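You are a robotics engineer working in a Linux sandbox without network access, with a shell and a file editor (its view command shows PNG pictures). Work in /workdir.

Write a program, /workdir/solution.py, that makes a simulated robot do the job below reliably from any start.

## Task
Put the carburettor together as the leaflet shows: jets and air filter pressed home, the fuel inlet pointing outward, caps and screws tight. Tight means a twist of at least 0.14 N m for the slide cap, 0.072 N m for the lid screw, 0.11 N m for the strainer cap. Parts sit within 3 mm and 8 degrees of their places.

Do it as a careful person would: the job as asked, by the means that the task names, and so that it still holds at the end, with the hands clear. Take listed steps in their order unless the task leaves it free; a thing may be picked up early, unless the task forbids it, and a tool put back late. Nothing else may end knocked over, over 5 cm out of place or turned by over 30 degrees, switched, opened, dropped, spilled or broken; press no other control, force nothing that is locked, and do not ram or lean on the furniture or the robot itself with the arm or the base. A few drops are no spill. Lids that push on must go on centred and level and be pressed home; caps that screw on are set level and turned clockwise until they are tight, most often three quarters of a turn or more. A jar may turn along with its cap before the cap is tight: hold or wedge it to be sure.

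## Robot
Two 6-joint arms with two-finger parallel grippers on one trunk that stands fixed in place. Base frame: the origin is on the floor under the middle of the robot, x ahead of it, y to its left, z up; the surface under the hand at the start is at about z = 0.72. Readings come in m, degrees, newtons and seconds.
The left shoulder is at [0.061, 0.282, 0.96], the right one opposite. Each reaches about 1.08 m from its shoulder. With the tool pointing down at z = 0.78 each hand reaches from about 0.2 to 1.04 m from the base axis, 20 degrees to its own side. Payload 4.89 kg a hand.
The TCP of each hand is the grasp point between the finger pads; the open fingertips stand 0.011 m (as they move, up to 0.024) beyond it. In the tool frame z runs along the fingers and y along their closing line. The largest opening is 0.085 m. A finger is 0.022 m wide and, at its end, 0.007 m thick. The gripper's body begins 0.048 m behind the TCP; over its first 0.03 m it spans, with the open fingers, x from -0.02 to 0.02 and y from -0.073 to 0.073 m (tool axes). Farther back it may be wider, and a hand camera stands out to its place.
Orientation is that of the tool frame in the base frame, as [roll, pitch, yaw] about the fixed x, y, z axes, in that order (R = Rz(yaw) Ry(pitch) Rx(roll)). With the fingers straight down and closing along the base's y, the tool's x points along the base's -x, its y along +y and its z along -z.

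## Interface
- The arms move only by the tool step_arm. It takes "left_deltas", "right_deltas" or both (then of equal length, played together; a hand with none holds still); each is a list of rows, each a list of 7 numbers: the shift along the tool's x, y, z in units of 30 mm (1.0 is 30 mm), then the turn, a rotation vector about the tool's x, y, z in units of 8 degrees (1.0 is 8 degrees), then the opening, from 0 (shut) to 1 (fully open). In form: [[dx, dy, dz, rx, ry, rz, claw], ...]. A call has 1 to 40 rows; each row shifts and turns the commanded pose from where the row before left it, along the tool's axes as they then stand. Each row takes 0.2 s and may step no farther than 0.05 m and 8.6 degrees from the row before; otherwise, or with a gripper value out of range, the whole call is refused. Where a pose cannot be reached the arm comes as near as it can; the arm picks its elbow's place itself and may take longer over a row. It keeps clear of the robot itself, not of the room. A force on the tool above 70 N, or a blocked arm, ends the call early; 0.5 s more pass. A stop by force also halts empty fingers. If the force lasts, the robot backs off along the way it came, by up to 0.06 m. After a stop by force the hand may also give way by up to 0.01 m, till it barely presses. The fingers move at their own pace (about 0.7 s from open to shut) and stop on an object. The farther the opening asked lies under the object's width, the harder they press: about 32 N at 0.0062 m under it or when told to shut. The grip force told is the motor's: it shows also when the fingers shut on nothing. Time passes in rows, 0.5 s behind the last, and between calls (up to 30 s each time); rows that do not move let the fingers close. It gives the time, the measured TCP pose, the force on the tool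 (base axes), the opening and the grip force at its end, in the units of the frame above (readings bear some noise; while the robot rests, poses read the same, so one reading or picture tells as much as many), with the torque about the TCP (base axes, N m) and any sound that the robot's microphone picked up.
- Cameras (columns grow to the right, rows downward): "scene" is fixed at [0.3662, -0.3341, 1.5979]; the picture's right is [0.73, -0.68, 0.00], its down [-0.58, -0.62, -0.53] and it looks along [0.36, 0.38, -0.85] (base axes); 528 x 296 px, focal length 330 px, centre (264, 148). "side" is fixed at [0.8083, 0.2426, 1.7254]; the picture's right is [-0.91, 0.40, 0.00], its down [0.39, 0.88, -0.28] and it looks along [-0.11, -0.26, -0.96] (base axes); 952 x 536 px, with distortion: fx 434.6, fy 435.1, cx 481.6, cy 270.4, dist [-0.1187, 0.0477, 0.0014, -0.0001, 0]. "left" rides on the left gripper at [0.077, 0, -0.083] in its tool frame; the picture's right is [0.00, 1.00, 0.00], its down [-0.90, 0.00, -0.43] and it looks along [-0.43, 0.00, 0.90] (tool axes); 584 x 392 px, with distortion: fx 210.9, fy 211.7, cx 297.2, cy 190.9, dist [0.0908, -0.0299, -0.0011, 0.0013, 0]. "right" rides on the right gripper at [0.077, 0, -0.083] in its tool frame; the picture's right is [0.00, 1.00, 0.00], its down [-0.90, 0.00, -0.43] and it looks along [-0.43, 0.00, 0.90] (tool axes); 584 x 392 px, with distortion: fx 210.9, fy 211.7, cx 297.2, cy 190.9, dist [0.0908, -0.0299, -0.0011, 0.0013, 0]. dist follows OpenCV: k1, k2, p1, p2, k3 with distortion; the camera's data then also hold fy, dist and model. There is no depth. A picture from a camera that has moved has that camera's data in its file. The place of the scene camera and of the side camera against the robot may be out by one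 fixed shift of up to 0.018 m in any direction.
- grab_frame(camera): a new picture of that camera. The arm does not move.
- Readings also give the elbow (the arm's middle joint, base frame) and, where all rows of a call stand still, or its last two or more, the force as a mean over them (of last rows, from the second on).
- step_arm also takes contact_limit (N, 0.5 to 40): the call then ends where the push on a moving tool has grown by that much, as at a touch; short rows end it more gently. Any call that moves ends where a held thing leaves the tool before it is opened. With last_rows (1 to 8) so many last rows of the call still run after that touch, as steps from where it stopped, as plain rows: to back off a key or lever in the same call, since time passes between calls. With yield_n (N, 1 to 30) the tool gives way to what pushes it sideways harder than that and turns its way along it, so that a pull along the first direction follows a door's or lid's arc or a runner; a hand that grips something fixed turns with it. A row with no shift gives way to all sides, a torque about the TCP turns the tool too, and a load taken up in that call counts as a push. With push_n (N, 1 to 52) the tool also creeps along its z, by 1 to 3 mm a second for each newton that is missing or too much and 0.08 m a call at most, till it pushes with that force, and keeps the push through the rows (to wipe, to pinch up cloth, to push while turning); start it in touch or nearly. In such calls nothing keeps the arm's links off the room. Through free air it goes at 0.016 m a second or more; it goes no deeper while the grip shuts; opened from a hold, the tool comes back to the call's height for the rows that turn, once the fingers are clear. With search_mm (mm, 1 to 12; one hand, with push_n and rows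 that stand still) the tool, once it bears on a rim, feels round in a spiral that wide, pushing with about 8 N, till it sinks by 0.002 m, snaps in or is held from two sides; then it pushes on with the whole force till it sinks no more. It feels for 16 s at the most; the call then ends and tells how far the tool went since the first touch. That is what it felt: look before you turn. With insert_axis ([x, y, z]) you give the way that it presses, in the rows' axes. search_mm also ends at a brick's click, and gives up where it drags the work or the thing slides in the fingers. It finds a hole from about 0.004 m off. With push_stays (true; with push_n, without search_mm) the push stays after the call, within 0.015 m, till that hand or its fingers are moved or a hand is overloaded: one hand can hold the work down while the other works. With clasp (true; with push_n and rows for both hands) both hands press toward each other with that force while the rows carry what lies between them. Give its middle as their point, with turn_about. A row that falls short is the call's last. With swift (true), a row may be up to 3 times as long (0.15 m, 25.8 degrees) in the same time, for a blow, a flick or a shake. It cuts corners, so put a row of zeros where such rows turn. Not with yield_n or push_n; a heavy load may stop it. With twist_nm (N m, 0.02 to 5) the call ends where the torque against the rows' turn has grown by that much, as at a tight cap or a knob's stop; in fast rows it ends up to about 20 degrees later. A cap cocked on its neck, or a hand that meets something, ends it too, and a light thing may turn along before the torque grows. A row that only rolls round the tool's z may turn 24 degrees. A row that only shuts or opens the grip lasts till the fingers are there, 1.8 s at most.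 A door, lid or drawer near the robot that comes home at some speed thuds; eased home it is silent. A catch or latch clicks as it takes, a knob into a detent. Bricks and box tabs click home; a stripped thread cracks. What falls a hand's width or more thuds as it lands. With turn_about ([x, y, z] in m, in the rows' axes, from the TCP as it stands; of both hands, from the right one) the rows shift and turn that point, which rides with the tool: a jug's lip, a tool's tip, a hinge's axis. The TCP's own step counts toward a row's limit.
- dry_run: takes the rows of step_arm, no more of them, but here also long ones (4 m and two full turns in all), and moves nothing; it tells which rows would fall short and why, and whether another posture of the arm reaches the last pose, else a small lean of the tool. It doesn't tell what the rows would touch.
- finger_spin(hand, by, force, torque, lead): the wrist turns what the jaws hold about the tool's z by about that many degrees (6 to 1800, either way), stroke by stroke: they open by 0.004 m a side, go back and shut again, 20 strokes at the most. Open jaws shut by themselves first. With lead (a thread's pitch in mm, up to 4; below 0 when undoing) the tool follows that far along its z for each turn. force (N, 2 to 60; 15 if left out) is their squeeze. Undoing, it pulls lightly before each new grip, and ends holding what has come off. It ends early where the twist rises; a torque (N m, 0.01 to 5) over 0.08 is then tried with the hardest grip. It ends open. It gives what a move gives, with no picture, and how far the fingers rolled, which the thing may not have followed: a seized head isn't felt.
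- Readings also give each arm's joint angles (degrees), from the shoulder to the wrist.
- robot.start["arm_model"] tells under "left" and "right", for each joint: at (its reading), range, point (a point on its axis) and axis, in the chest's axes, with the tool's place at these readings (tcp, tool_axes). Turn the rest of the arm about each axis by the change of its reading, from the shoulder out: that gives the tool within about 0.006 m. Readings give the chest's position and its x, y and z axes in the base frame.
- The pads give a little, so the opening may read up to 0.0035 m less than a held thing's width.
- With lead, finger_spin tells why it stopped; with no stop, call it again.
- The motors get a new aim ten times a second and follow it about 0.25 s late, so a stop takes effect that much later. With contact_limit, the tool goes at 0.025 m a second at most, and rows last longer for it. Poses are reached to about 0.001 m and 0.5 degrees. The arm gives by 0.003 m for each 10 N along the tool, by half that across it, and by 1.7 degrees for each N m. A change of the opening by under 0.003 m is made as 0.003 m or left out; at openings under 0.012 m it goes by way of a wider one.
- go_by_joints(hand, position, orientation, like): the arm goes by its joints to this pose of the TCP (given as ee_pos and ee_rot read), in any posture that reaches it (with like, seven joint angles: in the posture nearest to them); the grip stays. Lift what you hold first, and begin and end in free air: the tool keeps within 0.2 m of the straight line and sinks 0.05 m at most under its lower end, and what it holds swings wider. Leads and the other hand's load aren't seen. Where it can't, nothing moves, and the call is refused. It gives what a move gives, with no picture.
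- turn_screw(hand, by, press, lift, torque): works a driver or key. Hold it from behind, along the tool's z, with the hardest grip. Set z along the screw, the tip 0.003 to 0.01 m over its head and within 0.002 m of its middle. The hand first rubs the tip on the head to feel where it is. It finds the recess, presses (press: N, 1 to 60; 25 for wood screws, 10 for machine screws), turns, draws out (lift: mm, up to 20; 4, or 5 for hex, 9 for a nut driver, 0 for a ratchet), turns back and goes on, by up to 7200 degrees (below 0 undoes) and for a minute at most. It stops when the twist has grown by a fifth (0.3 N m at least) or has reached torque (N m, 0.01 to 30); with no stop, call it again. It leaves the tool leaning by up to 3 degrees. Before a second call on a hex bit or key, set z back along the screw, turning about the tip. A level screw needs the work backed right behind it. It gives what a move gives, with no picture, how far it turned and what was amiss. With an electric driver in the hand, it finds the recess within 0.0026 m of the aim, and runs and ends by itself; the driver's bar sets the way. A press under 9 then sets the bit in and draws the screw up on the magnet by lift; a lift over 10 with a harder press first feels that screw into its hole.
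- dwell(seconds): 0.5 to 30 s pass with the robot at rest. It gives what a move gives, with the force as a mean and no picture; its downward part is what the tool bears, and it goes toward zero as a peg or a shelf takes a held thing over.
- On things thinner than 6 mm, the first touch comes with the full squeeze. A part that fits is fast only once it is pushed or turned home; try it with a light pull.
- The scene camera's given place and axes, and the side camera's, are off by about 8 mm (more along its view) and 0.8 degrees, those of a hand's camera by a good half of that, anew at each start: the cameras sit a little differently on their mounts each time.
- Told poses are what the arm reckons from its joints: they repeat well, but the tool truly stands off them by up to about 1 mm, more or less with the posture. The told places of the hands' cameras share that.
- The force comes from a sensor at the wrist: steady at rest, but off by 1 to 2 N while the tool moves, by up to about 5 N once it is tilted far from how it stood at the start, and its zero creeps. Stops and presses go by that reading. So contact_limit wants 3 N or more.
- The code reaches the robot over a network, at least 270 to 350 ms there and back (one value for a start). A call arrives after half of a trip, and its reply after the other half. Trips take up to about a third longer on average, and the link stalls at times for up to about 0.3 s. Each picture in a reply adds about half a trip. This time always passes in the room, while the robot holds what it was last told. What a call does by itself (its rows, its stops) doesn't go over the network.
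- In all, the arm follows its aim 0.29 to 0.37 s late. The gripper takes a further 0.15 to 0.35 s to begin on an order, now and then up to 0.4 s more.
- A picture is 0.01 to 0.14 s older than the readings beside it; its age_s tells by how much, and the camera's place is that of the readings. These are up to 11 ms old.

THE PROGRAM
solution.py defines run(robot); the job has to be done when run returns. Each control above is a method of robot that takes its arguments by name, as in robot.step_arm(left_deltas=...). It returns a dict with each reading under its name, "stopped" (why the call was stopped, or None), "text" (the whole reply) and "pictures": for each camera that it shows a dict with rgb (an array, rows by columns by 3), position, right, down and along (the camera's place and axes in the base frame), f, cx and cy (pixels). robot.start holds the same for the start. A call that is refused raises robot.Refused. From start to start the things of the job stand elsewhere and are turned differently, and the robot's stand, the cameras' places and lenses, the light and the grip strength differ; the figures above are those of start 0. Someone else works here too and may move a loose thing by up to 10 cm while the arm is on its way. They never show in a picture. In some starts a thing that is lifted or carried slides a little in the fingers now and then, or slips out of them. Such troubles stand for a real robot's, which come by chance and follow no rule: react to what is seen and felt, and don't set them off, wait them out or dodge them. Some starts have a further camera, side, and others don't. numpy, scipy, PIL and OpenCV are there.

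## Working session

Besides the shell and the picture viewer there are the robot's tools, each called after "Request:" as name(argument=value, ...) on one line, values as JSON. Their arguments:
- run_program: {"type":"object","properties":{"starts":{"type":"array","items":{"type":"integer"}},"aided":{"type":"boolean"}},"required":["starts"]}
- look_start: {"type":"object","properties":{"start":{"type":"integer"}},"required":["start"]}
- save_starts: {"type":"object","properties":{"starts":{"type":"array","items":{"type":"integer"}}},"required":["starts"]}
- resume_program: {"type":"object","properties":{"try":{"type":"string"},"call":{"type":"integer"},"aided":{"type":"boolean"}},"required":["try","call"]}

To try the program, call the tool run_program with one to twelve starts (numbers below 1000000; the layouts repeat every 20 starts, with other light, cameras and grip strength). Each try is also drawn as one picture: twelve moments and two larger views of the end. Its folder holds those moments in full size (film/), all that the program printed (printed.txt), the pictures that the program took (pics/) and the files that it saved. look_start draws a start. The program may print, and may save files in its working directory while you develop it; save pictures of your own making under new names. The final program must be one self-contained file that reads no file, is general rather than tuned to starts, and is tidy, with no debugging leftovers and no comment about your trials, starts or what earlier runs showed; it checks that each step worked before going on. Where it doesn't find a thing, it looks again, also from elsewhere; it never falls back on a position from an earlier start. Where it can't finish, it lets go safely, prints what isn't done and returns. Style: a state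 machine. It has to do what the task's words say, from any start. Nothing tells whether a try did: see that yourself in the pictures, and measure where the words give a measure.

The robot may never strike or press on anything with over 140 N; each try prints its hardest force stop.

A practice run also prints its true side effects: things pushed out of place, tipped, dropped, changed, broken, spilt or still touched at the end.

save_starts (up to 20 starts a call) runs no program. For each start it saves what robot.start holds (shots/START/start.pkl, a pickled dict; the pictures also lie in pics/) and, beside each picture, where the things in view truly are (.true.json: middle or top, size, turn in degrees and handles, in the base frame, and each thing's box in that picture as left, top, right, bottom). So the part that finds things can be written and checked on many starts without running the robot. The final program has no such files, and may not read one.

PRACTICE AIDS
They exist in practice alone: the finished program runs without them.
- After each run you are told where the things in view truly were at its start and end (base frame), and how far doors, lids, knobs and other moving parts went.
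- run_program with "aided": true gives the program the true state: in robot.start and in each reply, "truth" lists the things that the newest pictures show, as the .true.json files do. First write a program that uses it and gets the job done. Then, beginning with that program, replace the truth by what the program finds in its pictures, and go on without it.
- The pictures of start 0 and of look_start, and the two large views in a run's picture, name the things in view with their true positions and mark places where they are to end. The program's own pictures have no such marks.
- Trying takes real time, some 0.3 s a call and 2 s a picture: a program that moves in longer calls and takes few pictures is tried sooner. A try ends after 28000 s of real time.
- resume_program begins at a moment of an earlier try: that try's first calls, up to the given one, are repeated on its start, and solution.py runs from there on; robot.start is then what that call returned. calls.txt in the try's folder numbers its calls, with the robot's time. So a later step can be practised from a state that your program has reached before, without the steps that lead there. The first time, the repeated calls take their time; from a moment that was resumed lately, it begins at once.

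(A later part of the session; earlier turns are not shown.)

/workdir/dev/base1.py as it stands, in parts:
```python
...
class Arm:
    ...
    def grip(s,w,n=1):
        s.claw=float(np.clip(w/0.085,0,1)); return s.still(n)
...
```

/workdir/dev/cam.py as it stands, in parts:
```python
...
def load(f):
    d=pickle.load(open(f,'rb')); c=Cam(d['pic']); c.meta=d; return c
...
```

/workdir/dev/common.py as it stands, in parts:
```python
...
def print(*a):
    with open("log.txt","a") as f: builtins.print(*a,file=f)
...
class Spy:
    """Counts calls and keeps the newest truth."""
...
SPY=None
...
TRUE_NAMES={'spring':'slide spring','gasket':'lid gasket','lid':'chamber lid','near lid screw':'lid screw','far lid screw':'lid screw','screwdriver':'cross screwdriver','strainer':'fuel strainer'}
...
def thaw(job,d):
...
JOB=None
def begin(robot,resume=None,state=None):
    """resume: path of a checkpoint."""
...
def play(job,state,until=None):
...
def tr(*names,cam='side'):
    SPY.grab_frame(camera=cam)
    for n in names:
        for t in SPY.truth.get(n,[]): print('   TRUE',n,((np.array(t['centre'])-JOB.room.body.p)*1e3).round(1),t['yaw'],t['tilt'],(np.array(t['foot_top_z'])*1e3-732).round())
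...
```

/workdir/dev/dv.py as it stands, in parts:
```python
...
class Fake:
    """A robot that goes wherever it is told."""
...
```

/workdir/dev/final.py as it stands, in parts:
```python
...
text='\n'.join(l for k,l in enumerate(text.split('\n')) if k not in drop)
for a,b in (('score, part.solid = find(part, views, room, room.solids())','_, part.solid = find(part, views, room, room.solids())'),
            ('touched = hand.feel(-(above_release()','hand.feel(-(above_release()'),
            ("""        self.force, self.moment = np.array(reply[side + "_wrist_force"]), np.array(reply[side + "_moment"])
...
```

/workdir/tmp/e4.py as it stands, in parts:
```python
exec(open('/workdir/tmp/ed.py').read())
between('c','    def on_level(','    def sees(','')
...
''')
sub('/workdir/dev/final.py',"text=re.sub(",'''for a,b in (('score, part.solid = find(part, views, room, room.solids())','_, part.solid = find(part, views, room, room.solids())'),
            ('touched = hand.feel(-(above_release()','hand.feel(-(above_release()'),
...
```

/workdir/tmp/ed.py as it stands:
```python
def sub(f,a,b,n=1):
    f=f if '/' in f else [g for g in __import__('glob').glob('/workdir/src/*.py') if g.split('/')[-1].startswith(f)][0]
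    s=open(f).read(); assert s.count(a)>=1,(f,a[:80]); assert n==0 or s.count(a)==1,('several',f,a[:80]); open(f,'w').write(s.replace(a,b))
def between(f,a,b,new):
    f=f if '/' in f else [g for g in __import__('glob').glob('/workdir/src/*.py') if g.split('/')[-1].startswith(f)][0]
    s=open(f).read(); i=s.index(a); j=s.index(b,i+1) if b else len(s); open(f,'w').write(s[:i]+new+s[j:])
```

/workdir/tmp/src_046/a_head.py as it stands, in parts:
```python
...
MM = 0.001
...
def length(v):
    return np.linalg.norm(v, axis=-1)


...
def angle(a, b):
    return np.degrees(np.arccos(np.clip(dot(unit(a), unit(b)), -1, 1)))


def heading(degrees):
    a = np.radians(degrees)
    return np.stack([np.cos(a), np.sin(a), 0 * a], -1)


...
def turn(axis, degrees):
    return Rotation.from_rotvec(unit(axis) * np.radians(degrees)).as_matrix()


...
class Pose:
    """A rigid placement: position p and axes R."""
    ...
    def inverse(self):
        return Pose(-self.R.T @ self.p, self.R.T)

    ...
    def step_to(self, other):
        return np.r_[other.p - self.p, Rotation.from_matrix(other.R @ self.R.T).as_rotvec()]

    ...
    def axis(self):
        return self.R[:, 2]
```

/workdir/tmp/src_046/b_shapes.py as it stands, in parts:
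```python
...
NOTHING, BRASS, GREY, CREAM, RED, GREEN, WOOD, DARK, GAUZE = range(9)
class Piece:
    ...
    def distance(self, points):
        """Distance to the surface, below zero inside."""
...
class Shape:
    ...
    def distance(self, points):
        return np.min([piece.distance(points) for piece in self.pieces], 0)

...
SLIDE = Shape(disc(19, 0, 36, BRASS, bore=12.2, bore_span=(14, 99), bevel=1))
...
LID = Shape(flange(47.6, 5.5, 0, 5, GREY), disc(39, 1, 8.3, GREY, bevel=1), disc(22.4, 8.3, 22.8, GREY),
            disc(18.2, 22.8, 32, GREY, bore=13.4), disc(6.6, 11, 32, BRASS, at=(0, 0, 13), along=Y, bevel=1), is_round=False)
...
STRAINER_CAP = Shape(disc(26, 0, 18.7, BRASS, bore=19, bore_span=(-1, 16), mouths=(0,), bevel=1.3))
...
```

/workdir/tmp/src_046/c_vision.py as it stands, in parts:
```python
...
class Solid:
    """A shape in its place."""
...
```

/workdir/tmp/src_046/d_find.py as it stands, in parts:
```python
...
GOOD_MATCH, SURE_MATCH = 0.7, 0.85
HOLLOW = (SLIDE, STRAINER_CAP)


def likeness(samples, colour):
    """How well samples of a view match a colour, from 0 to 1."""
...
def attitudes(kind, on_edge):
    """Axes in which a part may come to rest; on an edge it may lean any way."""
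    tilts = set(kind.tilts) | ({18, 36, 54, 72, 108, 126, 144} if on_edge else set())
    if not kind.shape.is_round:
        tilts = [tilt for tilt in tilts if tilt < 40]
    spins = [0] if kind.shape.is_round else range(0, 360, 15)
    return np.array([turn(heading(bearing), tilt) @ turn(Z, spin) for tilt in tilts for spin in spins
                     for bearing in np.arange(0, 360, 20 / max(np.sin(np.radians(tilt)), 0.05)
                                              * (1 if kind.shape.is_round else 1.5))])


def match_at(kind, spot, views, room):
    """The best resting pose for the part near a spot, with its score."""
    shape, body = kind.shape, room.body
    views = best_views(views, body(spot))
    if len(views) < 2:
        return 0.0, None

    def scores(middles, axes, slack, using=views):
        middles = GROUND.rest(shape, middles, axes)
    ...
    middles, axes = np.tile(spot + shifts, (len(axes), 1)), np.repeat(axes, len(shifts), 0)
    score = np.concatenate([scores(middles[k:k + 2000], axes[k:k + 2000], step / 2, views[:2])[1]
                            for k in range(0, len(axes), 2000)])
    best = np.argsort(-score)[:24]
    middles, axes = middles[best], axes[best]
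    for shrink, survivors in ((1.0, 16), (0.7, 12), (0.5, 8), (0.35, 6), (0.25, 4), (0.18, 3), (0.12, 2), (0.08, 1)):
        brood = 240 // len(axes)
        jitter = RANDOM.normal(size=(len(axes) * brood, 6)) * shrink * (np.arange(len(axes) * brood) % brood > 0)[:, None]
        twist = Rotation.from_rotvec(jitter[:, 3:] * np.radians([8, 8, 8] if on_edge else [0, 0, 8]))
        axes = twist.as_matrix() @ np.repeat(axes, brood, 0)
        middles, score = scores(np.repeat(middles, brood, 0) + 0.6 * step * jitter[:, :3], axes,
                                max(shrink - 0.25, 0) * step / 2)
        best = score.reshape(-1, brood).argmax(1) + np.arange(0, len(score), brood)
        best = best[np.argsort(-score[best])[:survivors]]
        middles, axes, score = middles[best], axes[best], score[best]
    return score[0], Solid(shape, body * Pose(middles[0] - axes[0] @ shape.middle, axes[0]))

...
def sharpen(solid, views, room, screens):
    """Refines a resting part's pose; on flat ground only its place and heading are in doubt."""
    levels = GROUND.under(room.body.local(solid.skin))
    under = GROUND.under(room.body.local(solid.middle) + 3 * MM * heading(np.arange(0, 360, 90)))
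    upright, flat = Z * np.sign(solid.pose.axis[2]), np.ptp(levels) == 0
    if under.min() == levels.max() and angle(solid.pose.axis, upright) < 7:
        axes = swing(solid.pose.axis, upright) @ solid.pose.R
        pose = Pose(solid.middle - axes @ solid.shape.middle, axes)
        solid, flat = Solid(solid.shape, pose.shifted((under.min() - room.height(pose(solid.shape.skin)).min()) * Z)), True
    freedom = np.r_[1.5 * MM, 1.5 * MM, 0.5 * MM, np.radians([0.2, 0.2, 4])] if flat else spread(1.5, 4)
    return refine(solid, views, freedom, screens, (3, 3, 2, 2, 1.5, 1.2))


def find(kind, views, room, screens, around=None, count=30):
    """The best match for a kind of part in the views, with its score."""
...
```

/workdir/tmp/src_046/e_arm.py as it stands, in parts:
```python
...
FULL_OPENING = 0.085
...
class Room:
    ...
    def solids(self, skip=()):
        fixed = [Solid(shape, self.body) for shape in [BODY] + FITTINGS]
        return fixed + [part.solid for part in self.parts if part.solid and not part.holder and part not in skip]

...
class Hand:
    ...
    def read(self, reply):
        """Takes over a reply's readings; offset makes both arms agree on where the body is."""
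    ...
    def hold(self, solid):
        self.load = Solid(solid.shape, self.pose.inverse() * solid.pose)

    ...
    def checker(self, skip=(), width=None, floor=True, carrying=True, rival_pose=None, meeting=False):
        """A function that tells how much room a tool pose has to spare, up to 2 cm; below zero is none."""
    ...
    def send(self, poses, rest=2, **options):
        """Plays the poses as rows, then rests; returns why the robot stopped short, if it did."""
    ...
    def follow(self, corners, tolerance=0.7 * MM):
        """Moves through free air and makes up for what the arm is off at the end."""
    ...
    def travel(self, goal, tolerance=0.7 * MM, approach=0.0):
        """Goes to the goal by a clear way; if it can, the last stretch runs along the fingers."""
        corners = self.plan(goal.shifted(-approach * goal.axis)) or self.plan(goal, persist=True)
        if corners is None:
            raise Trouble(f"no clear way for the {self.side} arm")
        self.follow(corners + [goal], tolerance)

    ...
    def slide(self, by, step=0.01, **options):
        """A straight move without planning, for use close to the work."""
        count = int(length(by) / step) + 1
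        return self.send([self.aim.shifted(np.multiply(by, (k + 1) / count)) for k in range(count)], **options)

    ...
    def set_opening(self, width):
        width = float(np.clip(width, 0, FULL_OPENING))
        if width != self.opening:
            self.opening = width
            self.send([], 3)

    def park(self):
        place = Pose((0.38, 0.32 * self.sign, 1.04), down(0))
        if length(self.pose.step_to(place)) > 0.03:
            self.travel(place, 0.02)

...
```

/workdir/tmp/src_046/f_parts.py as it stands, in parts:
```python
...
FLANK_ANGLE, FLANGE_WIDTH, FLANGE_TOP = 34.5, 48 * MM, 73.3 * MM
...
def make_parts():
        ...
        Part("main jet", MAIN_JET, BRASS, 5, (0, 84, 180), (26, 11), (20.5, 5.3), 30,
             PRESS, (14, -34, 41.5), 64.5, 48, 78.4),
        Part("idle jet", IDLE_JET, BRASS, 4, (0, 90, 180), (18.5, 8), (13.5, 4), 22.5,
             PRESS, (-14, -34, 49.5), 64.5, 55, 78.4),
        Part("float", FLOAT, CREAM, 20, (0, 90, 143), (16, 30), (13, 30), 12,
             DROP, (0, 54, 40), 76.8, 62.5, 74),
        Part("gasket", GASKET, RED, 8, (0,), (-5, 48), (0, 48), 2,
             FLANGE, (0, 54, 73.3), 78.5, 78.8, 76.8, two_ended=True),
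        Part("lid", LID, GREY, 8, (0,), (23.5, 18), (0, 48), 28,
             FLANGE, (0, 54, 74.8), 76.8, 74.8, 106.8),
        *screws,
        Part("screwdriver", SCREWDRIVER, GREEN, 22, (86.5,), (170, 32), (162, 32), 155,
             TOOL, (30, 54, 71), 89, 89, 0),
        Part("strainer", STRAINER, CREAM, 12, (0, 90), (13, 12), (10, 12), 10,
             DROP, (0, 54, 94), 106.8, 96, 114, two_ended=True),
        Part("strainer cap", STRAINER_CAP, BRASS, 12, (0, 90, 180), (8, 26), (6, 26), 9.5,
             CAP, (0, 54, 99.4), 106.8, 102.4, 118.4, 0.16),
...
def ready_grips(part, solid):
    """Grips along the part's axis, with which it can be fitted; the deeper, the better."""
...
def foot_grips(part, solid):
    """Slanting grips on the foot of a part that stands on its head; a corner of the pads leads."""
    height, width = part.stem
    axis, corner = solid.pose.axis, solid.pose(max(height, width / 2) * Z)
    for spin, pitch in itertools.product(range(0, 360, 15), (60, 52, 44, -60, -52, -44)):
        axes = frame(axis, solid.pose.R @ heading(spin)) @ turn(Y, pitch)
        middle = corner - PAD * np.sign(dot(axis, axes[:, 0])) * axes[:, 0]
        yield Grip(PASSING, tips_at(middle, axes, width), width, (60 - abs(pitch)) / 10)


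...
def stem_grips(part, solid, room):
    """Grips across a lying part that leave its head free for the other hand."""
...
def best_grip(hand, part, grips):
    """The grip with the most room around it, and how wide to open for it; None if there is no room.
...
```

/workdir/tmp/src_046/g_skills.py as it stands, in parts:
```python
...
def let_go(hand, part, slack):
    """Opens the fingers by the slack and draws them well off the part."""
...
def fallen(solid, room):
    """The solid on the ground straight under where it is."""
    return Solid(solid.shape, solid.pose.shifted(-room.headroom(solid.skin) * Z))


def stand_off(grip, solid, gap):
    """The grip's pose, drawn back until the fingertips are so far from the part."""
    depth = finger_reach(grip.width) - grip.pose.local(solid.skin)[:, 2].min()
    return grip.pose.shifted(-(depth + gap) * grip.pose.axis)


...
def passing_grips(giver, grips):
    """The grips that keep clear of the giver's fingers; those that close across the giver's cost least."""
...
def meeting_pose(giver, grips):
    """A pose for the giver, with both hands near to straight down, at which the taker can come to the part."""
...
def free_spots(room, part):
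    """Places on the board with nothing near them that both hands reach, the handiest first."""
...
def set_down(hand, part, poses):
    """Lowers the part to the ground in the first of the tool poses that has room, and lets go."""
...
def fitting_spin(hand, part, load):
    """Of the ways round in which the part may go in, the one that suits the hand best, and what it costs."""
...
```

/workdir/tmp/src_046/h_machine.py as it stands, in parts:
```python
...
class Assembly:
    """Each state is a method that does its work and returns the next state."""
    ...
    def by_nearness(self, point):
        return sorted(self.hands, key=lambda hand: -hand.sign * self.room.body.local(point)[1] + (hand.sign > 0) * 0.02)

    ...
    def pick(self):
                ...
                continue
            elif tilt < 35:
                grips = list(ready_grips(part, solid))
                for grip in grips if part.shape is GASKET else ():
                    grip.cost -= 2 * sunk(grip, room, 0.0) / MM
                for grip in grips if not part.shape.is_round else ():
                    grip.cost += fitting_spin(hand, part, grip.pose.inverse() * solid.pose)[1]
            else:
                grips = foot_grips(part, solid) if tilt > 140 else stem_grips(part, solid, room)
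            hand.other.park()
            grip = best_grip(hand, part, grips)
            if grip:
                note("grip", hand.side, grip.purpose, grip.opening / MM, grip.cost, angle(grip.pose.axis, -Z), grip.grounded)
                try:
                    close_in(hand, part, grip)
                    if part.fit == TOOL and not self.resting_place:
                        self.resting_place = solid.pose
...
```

```bash
cd /workdir && python3 - <<'EOF'
s=open('dev/final.py').read()
s=s.replace("""(('score, part.solid = find(part, views, room, room.solids())','_, part.solid = find(part, views, room, room.solids())'),
            (""","((")
open('dev/final.py','w').write(s)
EOF
python3 dev/final.py && python3 dev/lint.py; cat > tmp/t16.py <<'EOF'
exec(open('/workdir/dev/dv.py').read())
g=np.stack(np.mgrid[-40:40:1.,-35:35:1.,0.5:33:1.],-1).reshape(-1,3)*MM
com=g[LID.distance(g)<0].mean(0); print(com*1e3)
T,S=np.arange(60,181,3),np.arange(0,360,6)
H=np.array([[-((LID.skin-com)@(turn(X,t)@turn(Z,s)).T)[:,2].min() for s in S] for t in T])*1e3
from scipy.ndimage import minimum_filter
M=minimum_filter(H,5,mode=('nearest','wrap'))
for i,j in zip(*np.where(H==M)):
    if T[i]<180: print(T[i],S[j],H[i,j].round(1))
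print(H[-1,0]); print(np.c_[S,T[14:32][H[14:32].argmin(0)],H[14:32].min(0).round(1)].T)
EOF
python3 tmp/t16.py; sed -n 1,60p dev/common.py
```

```text
2242 lines
undefined set()
[]
[0.0082 0.6556 8.1286]
60 30 25.2
60 150 24.2
60 210 24.2
60 330 25.2
75 144 25.4
75 216 25.4
99 138 26.0
99 222 25.9
120 36 20.3
120 324 20.3
129 126 22.0
129 234 22.0
23.871426624703613
[[  0.    6.   12.   18.   24.   30.   36.   42.   48.   54.   60.   66.   72.   78.   84.   90.   96.  102.  108.  114.  120.  126.  132.  138.  144.  150.  156.  162.  168.  174.  180.
  186.  192.  198.  204.  210.  216.  222.  228.  234.  240.  246.  252.  258.  264.  270.  276.  282.  288.  294.  300.  306.  312.  318.  324.  330.  336.  342.  348.  354. ]
 [117.  120.  117.  120.  117.  120.  120.  123.  126.  129.  132.  135.  135.  135.  138.  138.  138.  135.  135.  135.  132.  129.  129.  135.  138.  141.  144.  144.  144.  147.  147.
  147.  147.  144.  144.  141.  138.  135.  129.  129.  132.  135.  135.  135.  138.  138.  138.  135.  135.  135.  132.  129.  126.  123.  120.  117.  117.  120.  117.  120. ]
 [ 20.4  20.3  20.4  20.3  20.3  20.3  20.3  21.4  22.2  22.6  23.   23.5  23.4  23.6  23.9  23.8  23.8  23.4  23.1  23.1  22.5  22.   22.1  23.   23.5  23.9  24.3  24.3  24.6  24.6  24.6
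   24.6  24.6  24.3  24.3  23.9  23.5  22.9  22.1  22.   22.5  23.1  23.1  23.4  23.8  23.8  23.8  23.6  23.4  23.5  22.9  22.6  22.2  21.4  20.3  20.3  20.3  20.3  20.3  20.3]]


import pickle,os,time,builtins,glob
def print(*a):
    with open("log.txt","a") as f: builtins.print(*a,file=f)
cv2.setNumThreads(1)
np.set_printoptions(precision=4,suppress=True,linewidth=190)
class Spy:
    """Counts calls and keeps the newest truth."""
    def __init__(s,robot,n=0): s.r=robot; s.n=n; s.start=robot.start; s.Refused=robot.Refused; s.truth={}; s.alltruth={}; s.t0=time.time(); s.clock=0
    def __getattr__(s,name):
        f=getattr(s.r,name)
        def g(**k):
            s.n+=1; o=f(**k); s.last=o; s.clock=o.get('clock',s.clock)
            if name=='grab_frame' and 'truth' in o:
                T={}
                for t in o['truth']: T.setdefault(t['name'],[]).append(t)
                s.truth=T
                for k,v in T.items():
                    old=[t for t in s.alltruth.get(k,[]) if k=='lid screw' and len(v)==1 and length(np.subtract(t['centre'],v[0]['centre']))>0.003][-1:]
                    s.alltruth[k]=old+v
            ex=[l for l in extra(o) if l.strip() and 'changed by as much as was asked' not in l and not l.startswith('stops so far')]
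            if ex and name!='grab_frame': print(f'      [{s.n} {name}]',' | '.join(l[:400] for l in ex))
            return o
        return g
SPY=None
def extra(o):
    return [l for l in o['text'].split('\n') if not l.startswith(('left_','right_','chest','clock','left joints','right joints'))]
TRUE_NAMES={'spring':'slide spring','gasket':'lid gasket','lid':'chamber lid','near lid screw':'lid screw','far lid screw':'lid screw','screwdriver':'cross screwdriver','strainer':'fuel strainer'}
SHAPE_NAMES={SLIDE:'throttle slide',SPRING:'slide spring',SLIDE_CAP:'slide cap',MAIN_JET:'main jet',IDLE_JET:'idle jet',FLOAT:'float',GASKET:'lid gasket',LID:'chamber lid',SCREW:'lid screw',SCREWDRIVER:'cross screwdriver',STRAINER:'fuel strainer',STRAINER_CAP:'strainer cap',FILTER:'air filter'}
def crop(v,mid,half=0.025,size=200,solid=None,gamma=0.8):
    mid=np.array(mid); d=unit(mid-v.pose.p); ex=unit(np.cross(v.pose.R[:,1],d)); ey=np.cross(d,ex); res=2*half/size
    t=(np.arange(size)-size/2)*res; px=v.project(mid+t[None,:,None]*ex+t[:,None,None]*ey).astype(np.float32)
    im=cv2.remap(v.rgb,px,None,cv2.INTER_CUBIC)[:,:,::-1]; im=(255*(im/255.)**gamma).astype(np.uint8).copy()
    if solid is not None:
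        o=visible_outline(v,solid); r=solid.pose(o.points)-v.pose.p; Q=v.pose.p+r*(dot(mid-v.pose.p,d)/dot(r,d))[:,None]-mid
        for x,y,k in zip(Q@ex/res+size/2,Q@ey/res+size/2,o.outer): cv2.circle(im,(int(round(x)),int(round(y))),0,(255,0,255) if k==0 else (0,255,0),-1)
    return im
def fmt(x):
    if isinstance(x,np.ndarray) and x.shape==(6,): return f'{(x[:3]*1e3).round(1)}mm {np.degrees(x[3:]).round(1)}deg'
    if isinstance(x,np.ndarray): return str(x.round(2))
    if isinstance(x,(float,np.floating)): return f'{x:.2f}'
    return str(x)
def note(*a,views=None,solid=None):
    tail=''
    if solid is not None and SPY.truth.get(SHAPE_NAMES.get(solid.shape)):
        t=min(SPY.truth[SHAPE_NAMES[solid.shape]],key=lambda t:length(t['centre']-solid.middle))
        tail=f" | err {((solid.middle-t['centre'])*1e3).round(1)} tilt {angle(solid.pose.axis,Z):.0f}/{t['tilt']}"
    print(f'   {SPY.n}:',*map(fmt,a),tail)
    if views and solid is not None:
        name=f'n{SPY.n:04d}_{a[0]}'
        cv2.imwrite(name+'.png',np.hstack([crop(v,solid.middle,max(solid.shape.reach*1.4,0.018),220,solid) for v in views]))
        pickle.dump(dict(views=[pack(v) for v in views],shape=SHAPE_NAMES.get(solid.shape),pose=(solid.pose.p,solid.pose.R),job=freeze(JOB),truth=SPY.alltruth),open(name+'.pkl','wb'))
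def dump(tag,views):
    pickle.dump(dict(views=[pack(v) for v in views],job=freeze(JOB),truth=SPY.alltruth),open(f'n{SPY.n:04d}_{tag}.pkl','wb'))
def pack(view):
    return dict(png=cv2.imencode('.png',view.rgb)[1],told=(view.told.p,view.told.R),pose=(view.pose.p,view.pose.R),focal=view.focal,centre=view.centre,lens=view.lens,wood=view.wood,
        tool=(view.fingers.pose.p,view.fingers.pose.R),width=view.width)
def pp(p): return None if p is None else (p.p,p.R)
def up(p): return None if p is None else Pose(*p)
```

```bash
cd /workdir && python3 - <<'EOF'
exec(open('tmp/ed.py').read())
sub('d','''HOLLOW = (SLIDE, STRAINER_CAP)
''','''HOLLOW = (SLIDE, STRAINER_CAP)
# How a lid that has fallen may rest on its neck: its tilt, and its spin about its own axis.
OVERTURNED_LID = [(119, 0), (119, 18), (119, -18), (119, 36), (119, -36), (129, 126), (129, -126), (180, 0)]
''')
between('d','''    spins = [0] if kind.shape.is_round''','''def match_at(''','''    spins, step = ([0], 20) if kind.shape.is_round else (range(0, 360, 15), 30)
    axes = [turn(heading(bearing), tilt) @ turn(Z, spin) for tilt in tilts for spin in spins
            for bearing in np.arange(0, 360, step / max(np.sin(np.radians(tilt)), 0.05))]
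    if kind.shape is LID and kind.setbacks:
        axes += [turn(Z, yaw) @ turn(X, tilt) @ turn(Z, spin) for tilt, spin in OVERTURNED_LID for yaw in spins]
    return np.array(axes)


''')
sub('d','np.radians([8, 8, 8] if on_edge else [0, 0, 8]))','np.radians([8, 8, 8] if on_edge or shape is LID else [0, 0, 8]))')
sub('d','Z * np.sign(solid.pose.axis[2]), np.ptp(levels) == 0','Z * np.sign(solid.pose.axis[2]), np.ptp(levels) == 0 and solid.shape.is_round')
sub('f','LID, GREY, 8, (0,), (23.5, 18)','LID, GREY, 8, (0, 124, 180), (23.5, 18)')
sub('f','''    axis, corner = solid.pose.axis, solid.pose(max(height, width / 2) * Z)
    for spin, pitch in itertools.product(range(0, 360, 15), (60, 52, 44, -60, -52, -44)):''','''    axis, corner = solid.pose.axis, solid.pose(max(height, min(width / 2, 13 * MM)) * Z)
    spins = range(0, 360, 15) if part.shape.is_round else np.add.outer([0, 180], [FLANK_ANGLE, -FLANK_ANGLE]).flat
    for spin, pitch in itertools.product(spins, (60, 52, 44, -60, -52, -44)):''')
sub('h','''                grips = foot_grips(part, solid) if tilt > 140 else stem_grips(part, solid, room)''','''                on_head = tilt > (100 if part.shape is LID else 140)
                grips = foot_grips(part, solid) if on_head else stem_grips(part, solid, room)''')
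EOF
cat > dev/exp.py <<'EOF'
SCEN={110:('lid',180,0),111:('lid',119,30),112:('lid',129,126),113:('air filter',180,None),114:('air filter',90,None),115:('float',143,None),
      116:('slide cap',160,None),117:('throttle slide',180,None),118:('float',90,None),119:('lid',119,-10)}
def first_state(s):
    for f in sorted(glob.glob(f'/workdir/runs/044_start{s}/c*.pkl')):
        d=pickle.load(open(f,'rb'))
        if d['state'] in ('choose','locate'): return d
def overturn(job,tilt,spin):
    part=job.part; room=job.room
    spins=range(0,360,15) if spin is None else [spin]
    def lean(grip,solid):
        local=solid.pose.R.T@grip.pose.axis
        return min(angle(turn(X,tilt)@turn(Z,s)@local,-Z) for s in spins)
    def make(part,solid):
        gs=list(foot_grips(part,solid))
        for g in gs: g.cost+=lean(g,solid)/10
        return [g for g in gs if lean(g,solid)<65]
    pass_on(part.holder,part,make)
    hand=part.holder; hand.other.park()
    Rs=[turn(Z,yaw)@turn(X,tilt)@turn(Z,s) for yaw in range(0,360,30) for s in spins]
    Rs=sorted(Rs,key=lambda R:round(angle(R@hand.load.pose.inverse().axis,-Z)/5))[:24]
    set_down(hand,part,(Pose(spot-R@part.shape.middle,R)*hand.load.pose.inverse() for spot in free_spots(room,part)[:12] for R in Rs))
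    part.solid=fallen(Solid(part.shape,Pose(part.solid.middle-part.shape.middle)),room); part.setbacks=1
def run(robot):
    job,_=begin(robot)
    s=min(SCEN,key=lambda s:sum(length(pickle.load(open(f'/workdir/runs/044_start{s}/c0000.pkl','rb'))['hands'][h.side]['pose'][0]-h.pose.p) for h in job.hands))
    name,tilt,spin=SCEN[s]; print('SCENARIO',s,SCEN[s])
    thaw(job,first_state(s))
    for h in job.hands: h.aim=h.pose; h.opening=FULL_OPENING
    for p in job.room.parts: p.done=p.name!=name; p.tight=True
    late=lambda: time.time()-SPY.t0>600
    for k in range(3):
        play(job,job.choose if k==0 else job.recover,lambda job,n:n=='align' or late())
        try:
            overturn(job,tilt,spin); break
        except Trouble as e: print('OVERTURN',e)
    job.part.setbacks=1
    tr(TRUE_NAMES.get(name,name))
    play(job,job.locate,lambda job,n:late())
EOF
cat > tmp/t17.py <<'EOF'
exec(open('/workdir/dev/dv.py').read())
exec(open('/workdir/dev/exp.py').read())
import multiprocessing as mp
def fake_pass(giver,part,make):
    taker=giver.other; taker.park()
    pose,planned=meeting_pose(giver,list(passing_grips(giver,make(part,giver.held))))
    giver.travel(pose); seen=giver.held
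    grips=[g for g in passing_grips(giver,make(part,seen)) if taker.checker(width=g.opening,meeting=True)(g.pose)>0]
    g=min(grips,key=lambda grip: grip.cost + length(planned.step_to(grip.pose)[3:]) * 2)
    taker.set_opening(g.opening); taker.travel(stand_off(g,seen,0.03)); taker.follow([g.pose]); take(taker,part,g,seen); let_go(giver,part,12*MM); giver.park()
def take(hand,part,g,so):
    SPY.r.w[hand.side]=g.width; hand.opening=0; hand.send([]); hand.hold(so); hand.grip=g; part.holder=hand
pass_on=fake_pass
def one(s):
    global SPY,JOB
    d=first_state(s); r=Fake(d); SPY=Spy(r); job=JOB=Assembly(SPY); thaw(job,d); room=job.room
    name,tilt,spin=SCEN[s]; part=job.part=[p for p in room.parts if p.name==name][0]; so=part.solid
    try:
        hand=job.by_nearness(so.middle)[0]; g=best_grip(hand,part,ready_grips(part,so))
        hand.other.park(); hand.set_opening(g.opening); hand.travel(stand_off(g,so,0.012),0.5*MM,0.04); hand.follow([g.pose]); take(hand,part,g,so); hand.slide(0.03*Z)
        overturn(job,tilt,spin); out='placed'
        so=part.solid=fallen(Solid(part.shape,Pose(part.solid.middle,turn(Z,50)@turn(X,tilt)@turn(Z,spin or 0))),room)
        for h in job.hands: h.park()
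        hand=job.by_nearness(so.middle)[0]
        g=best_grip(hand,part,foot_grips(part,so) if tilt>100 else stem_grips(part,so,room))
        out+=f' grip {g and (round(g.cost,1),round(g.opening*1e3),round(angle(g.pose.axis,-Z)))}'
        hand.set_opening(g.opening); hand.travel(stand_off(g,so,0.012),0.5*MM,0.04); hand.follow([g.pose]); take(hand,part,g,so); hand.slide(0.03*Z)
        fake_pass(hand,part,ready_grips); out+=f' passed {fitting_spin(part.holder,part,part.holder.load.pose)}'
    except Exception as e:
        import traceback; out=locals().get('out','')+' '+repr(e)+traceback.format_exc()[-300:]
    return f'{s} {SCEN[s]} {out}'
with mp.Pool(2) as p:
    for r in p.imap(one,SCEN): print(r,flush=True)
EOF
time python3 tmp/t17.py
```

```text
110 ('lid', 180, 0) placed grip (0.8, 60, 52) passed (0, np.float64(2.752457488319984))
111 ('lid', 119, 30) placed grip (0.0, 60, 22) passed (0, np.float64(2.749274169507165))
112 ('lid', 129, 126) placed grip (0.0, 60, 9) passed (0, np.float64(2.7487901695043258))
113 ('air filter', 180, None) placed grip (0.0, 68, 60) passed (330, np.float64(0.0005826030327474318))
114 ('air filter', 90, None) placed grip (np.float64(0.0), 68, 0) passed (135, np.float64(0.0020987634148019203))
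115 ('float', 143, None) placed grip (0.0, 42, 32) passed (165, np.float64(4.8378573041259514e-05))
116 ('slide cap', 160, None) placed grip (0.0, 46, 41) passed (180, np.float64(0.0902209953310205))
117 ('throttle slide', 180, None) placed grip (0.0, 31, 60) passed (135, np.float64(0.0016577401131658042))
118 ('float', 90, None) placed grip (np.float64(0.5), 42, 8) passed (120, np.float64(0.0027385425293776178))
119 ('lid', 119, -10) placed grip None AttributeError("'NoneType' object has no attribute 'opening'")cent call last):
  File "/workdir/tmp/t17.py", line 27, in one
    hand.set_opening(g.opening); hand.travel(stand_off(g,so,0.012),0.5*MM,0.04); hand.follow([g.pose]); take(hand,part,g,so); hand.slide(0.03*Z)
                     ^^^^^^^^^
AttributeError: 'NoneType' object has no attribute 'opening'

real	0m20.701s
user	0m40.647s
sys	0m0.090s
```

```bash
cd /workdir && cat dev/mk.sh; dev/mk.sh dev/exp.py; tail -5 solution.py
```

```text
#!/bin/bash
cd /workdir; cat src/[a-y]_*.py dev/common.py "$@" > solution.py; python3 -m py_compile solution.py && rm -rf __pycache__
            overturn(job,tilt,spin); break
        except Trouble as e: print('OVERTURN',e)
    job.part.setbacks=1
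    tr(TRUE_NAMES.get(name,name))
    play(job,job.locate,lambda job,n:late())
```

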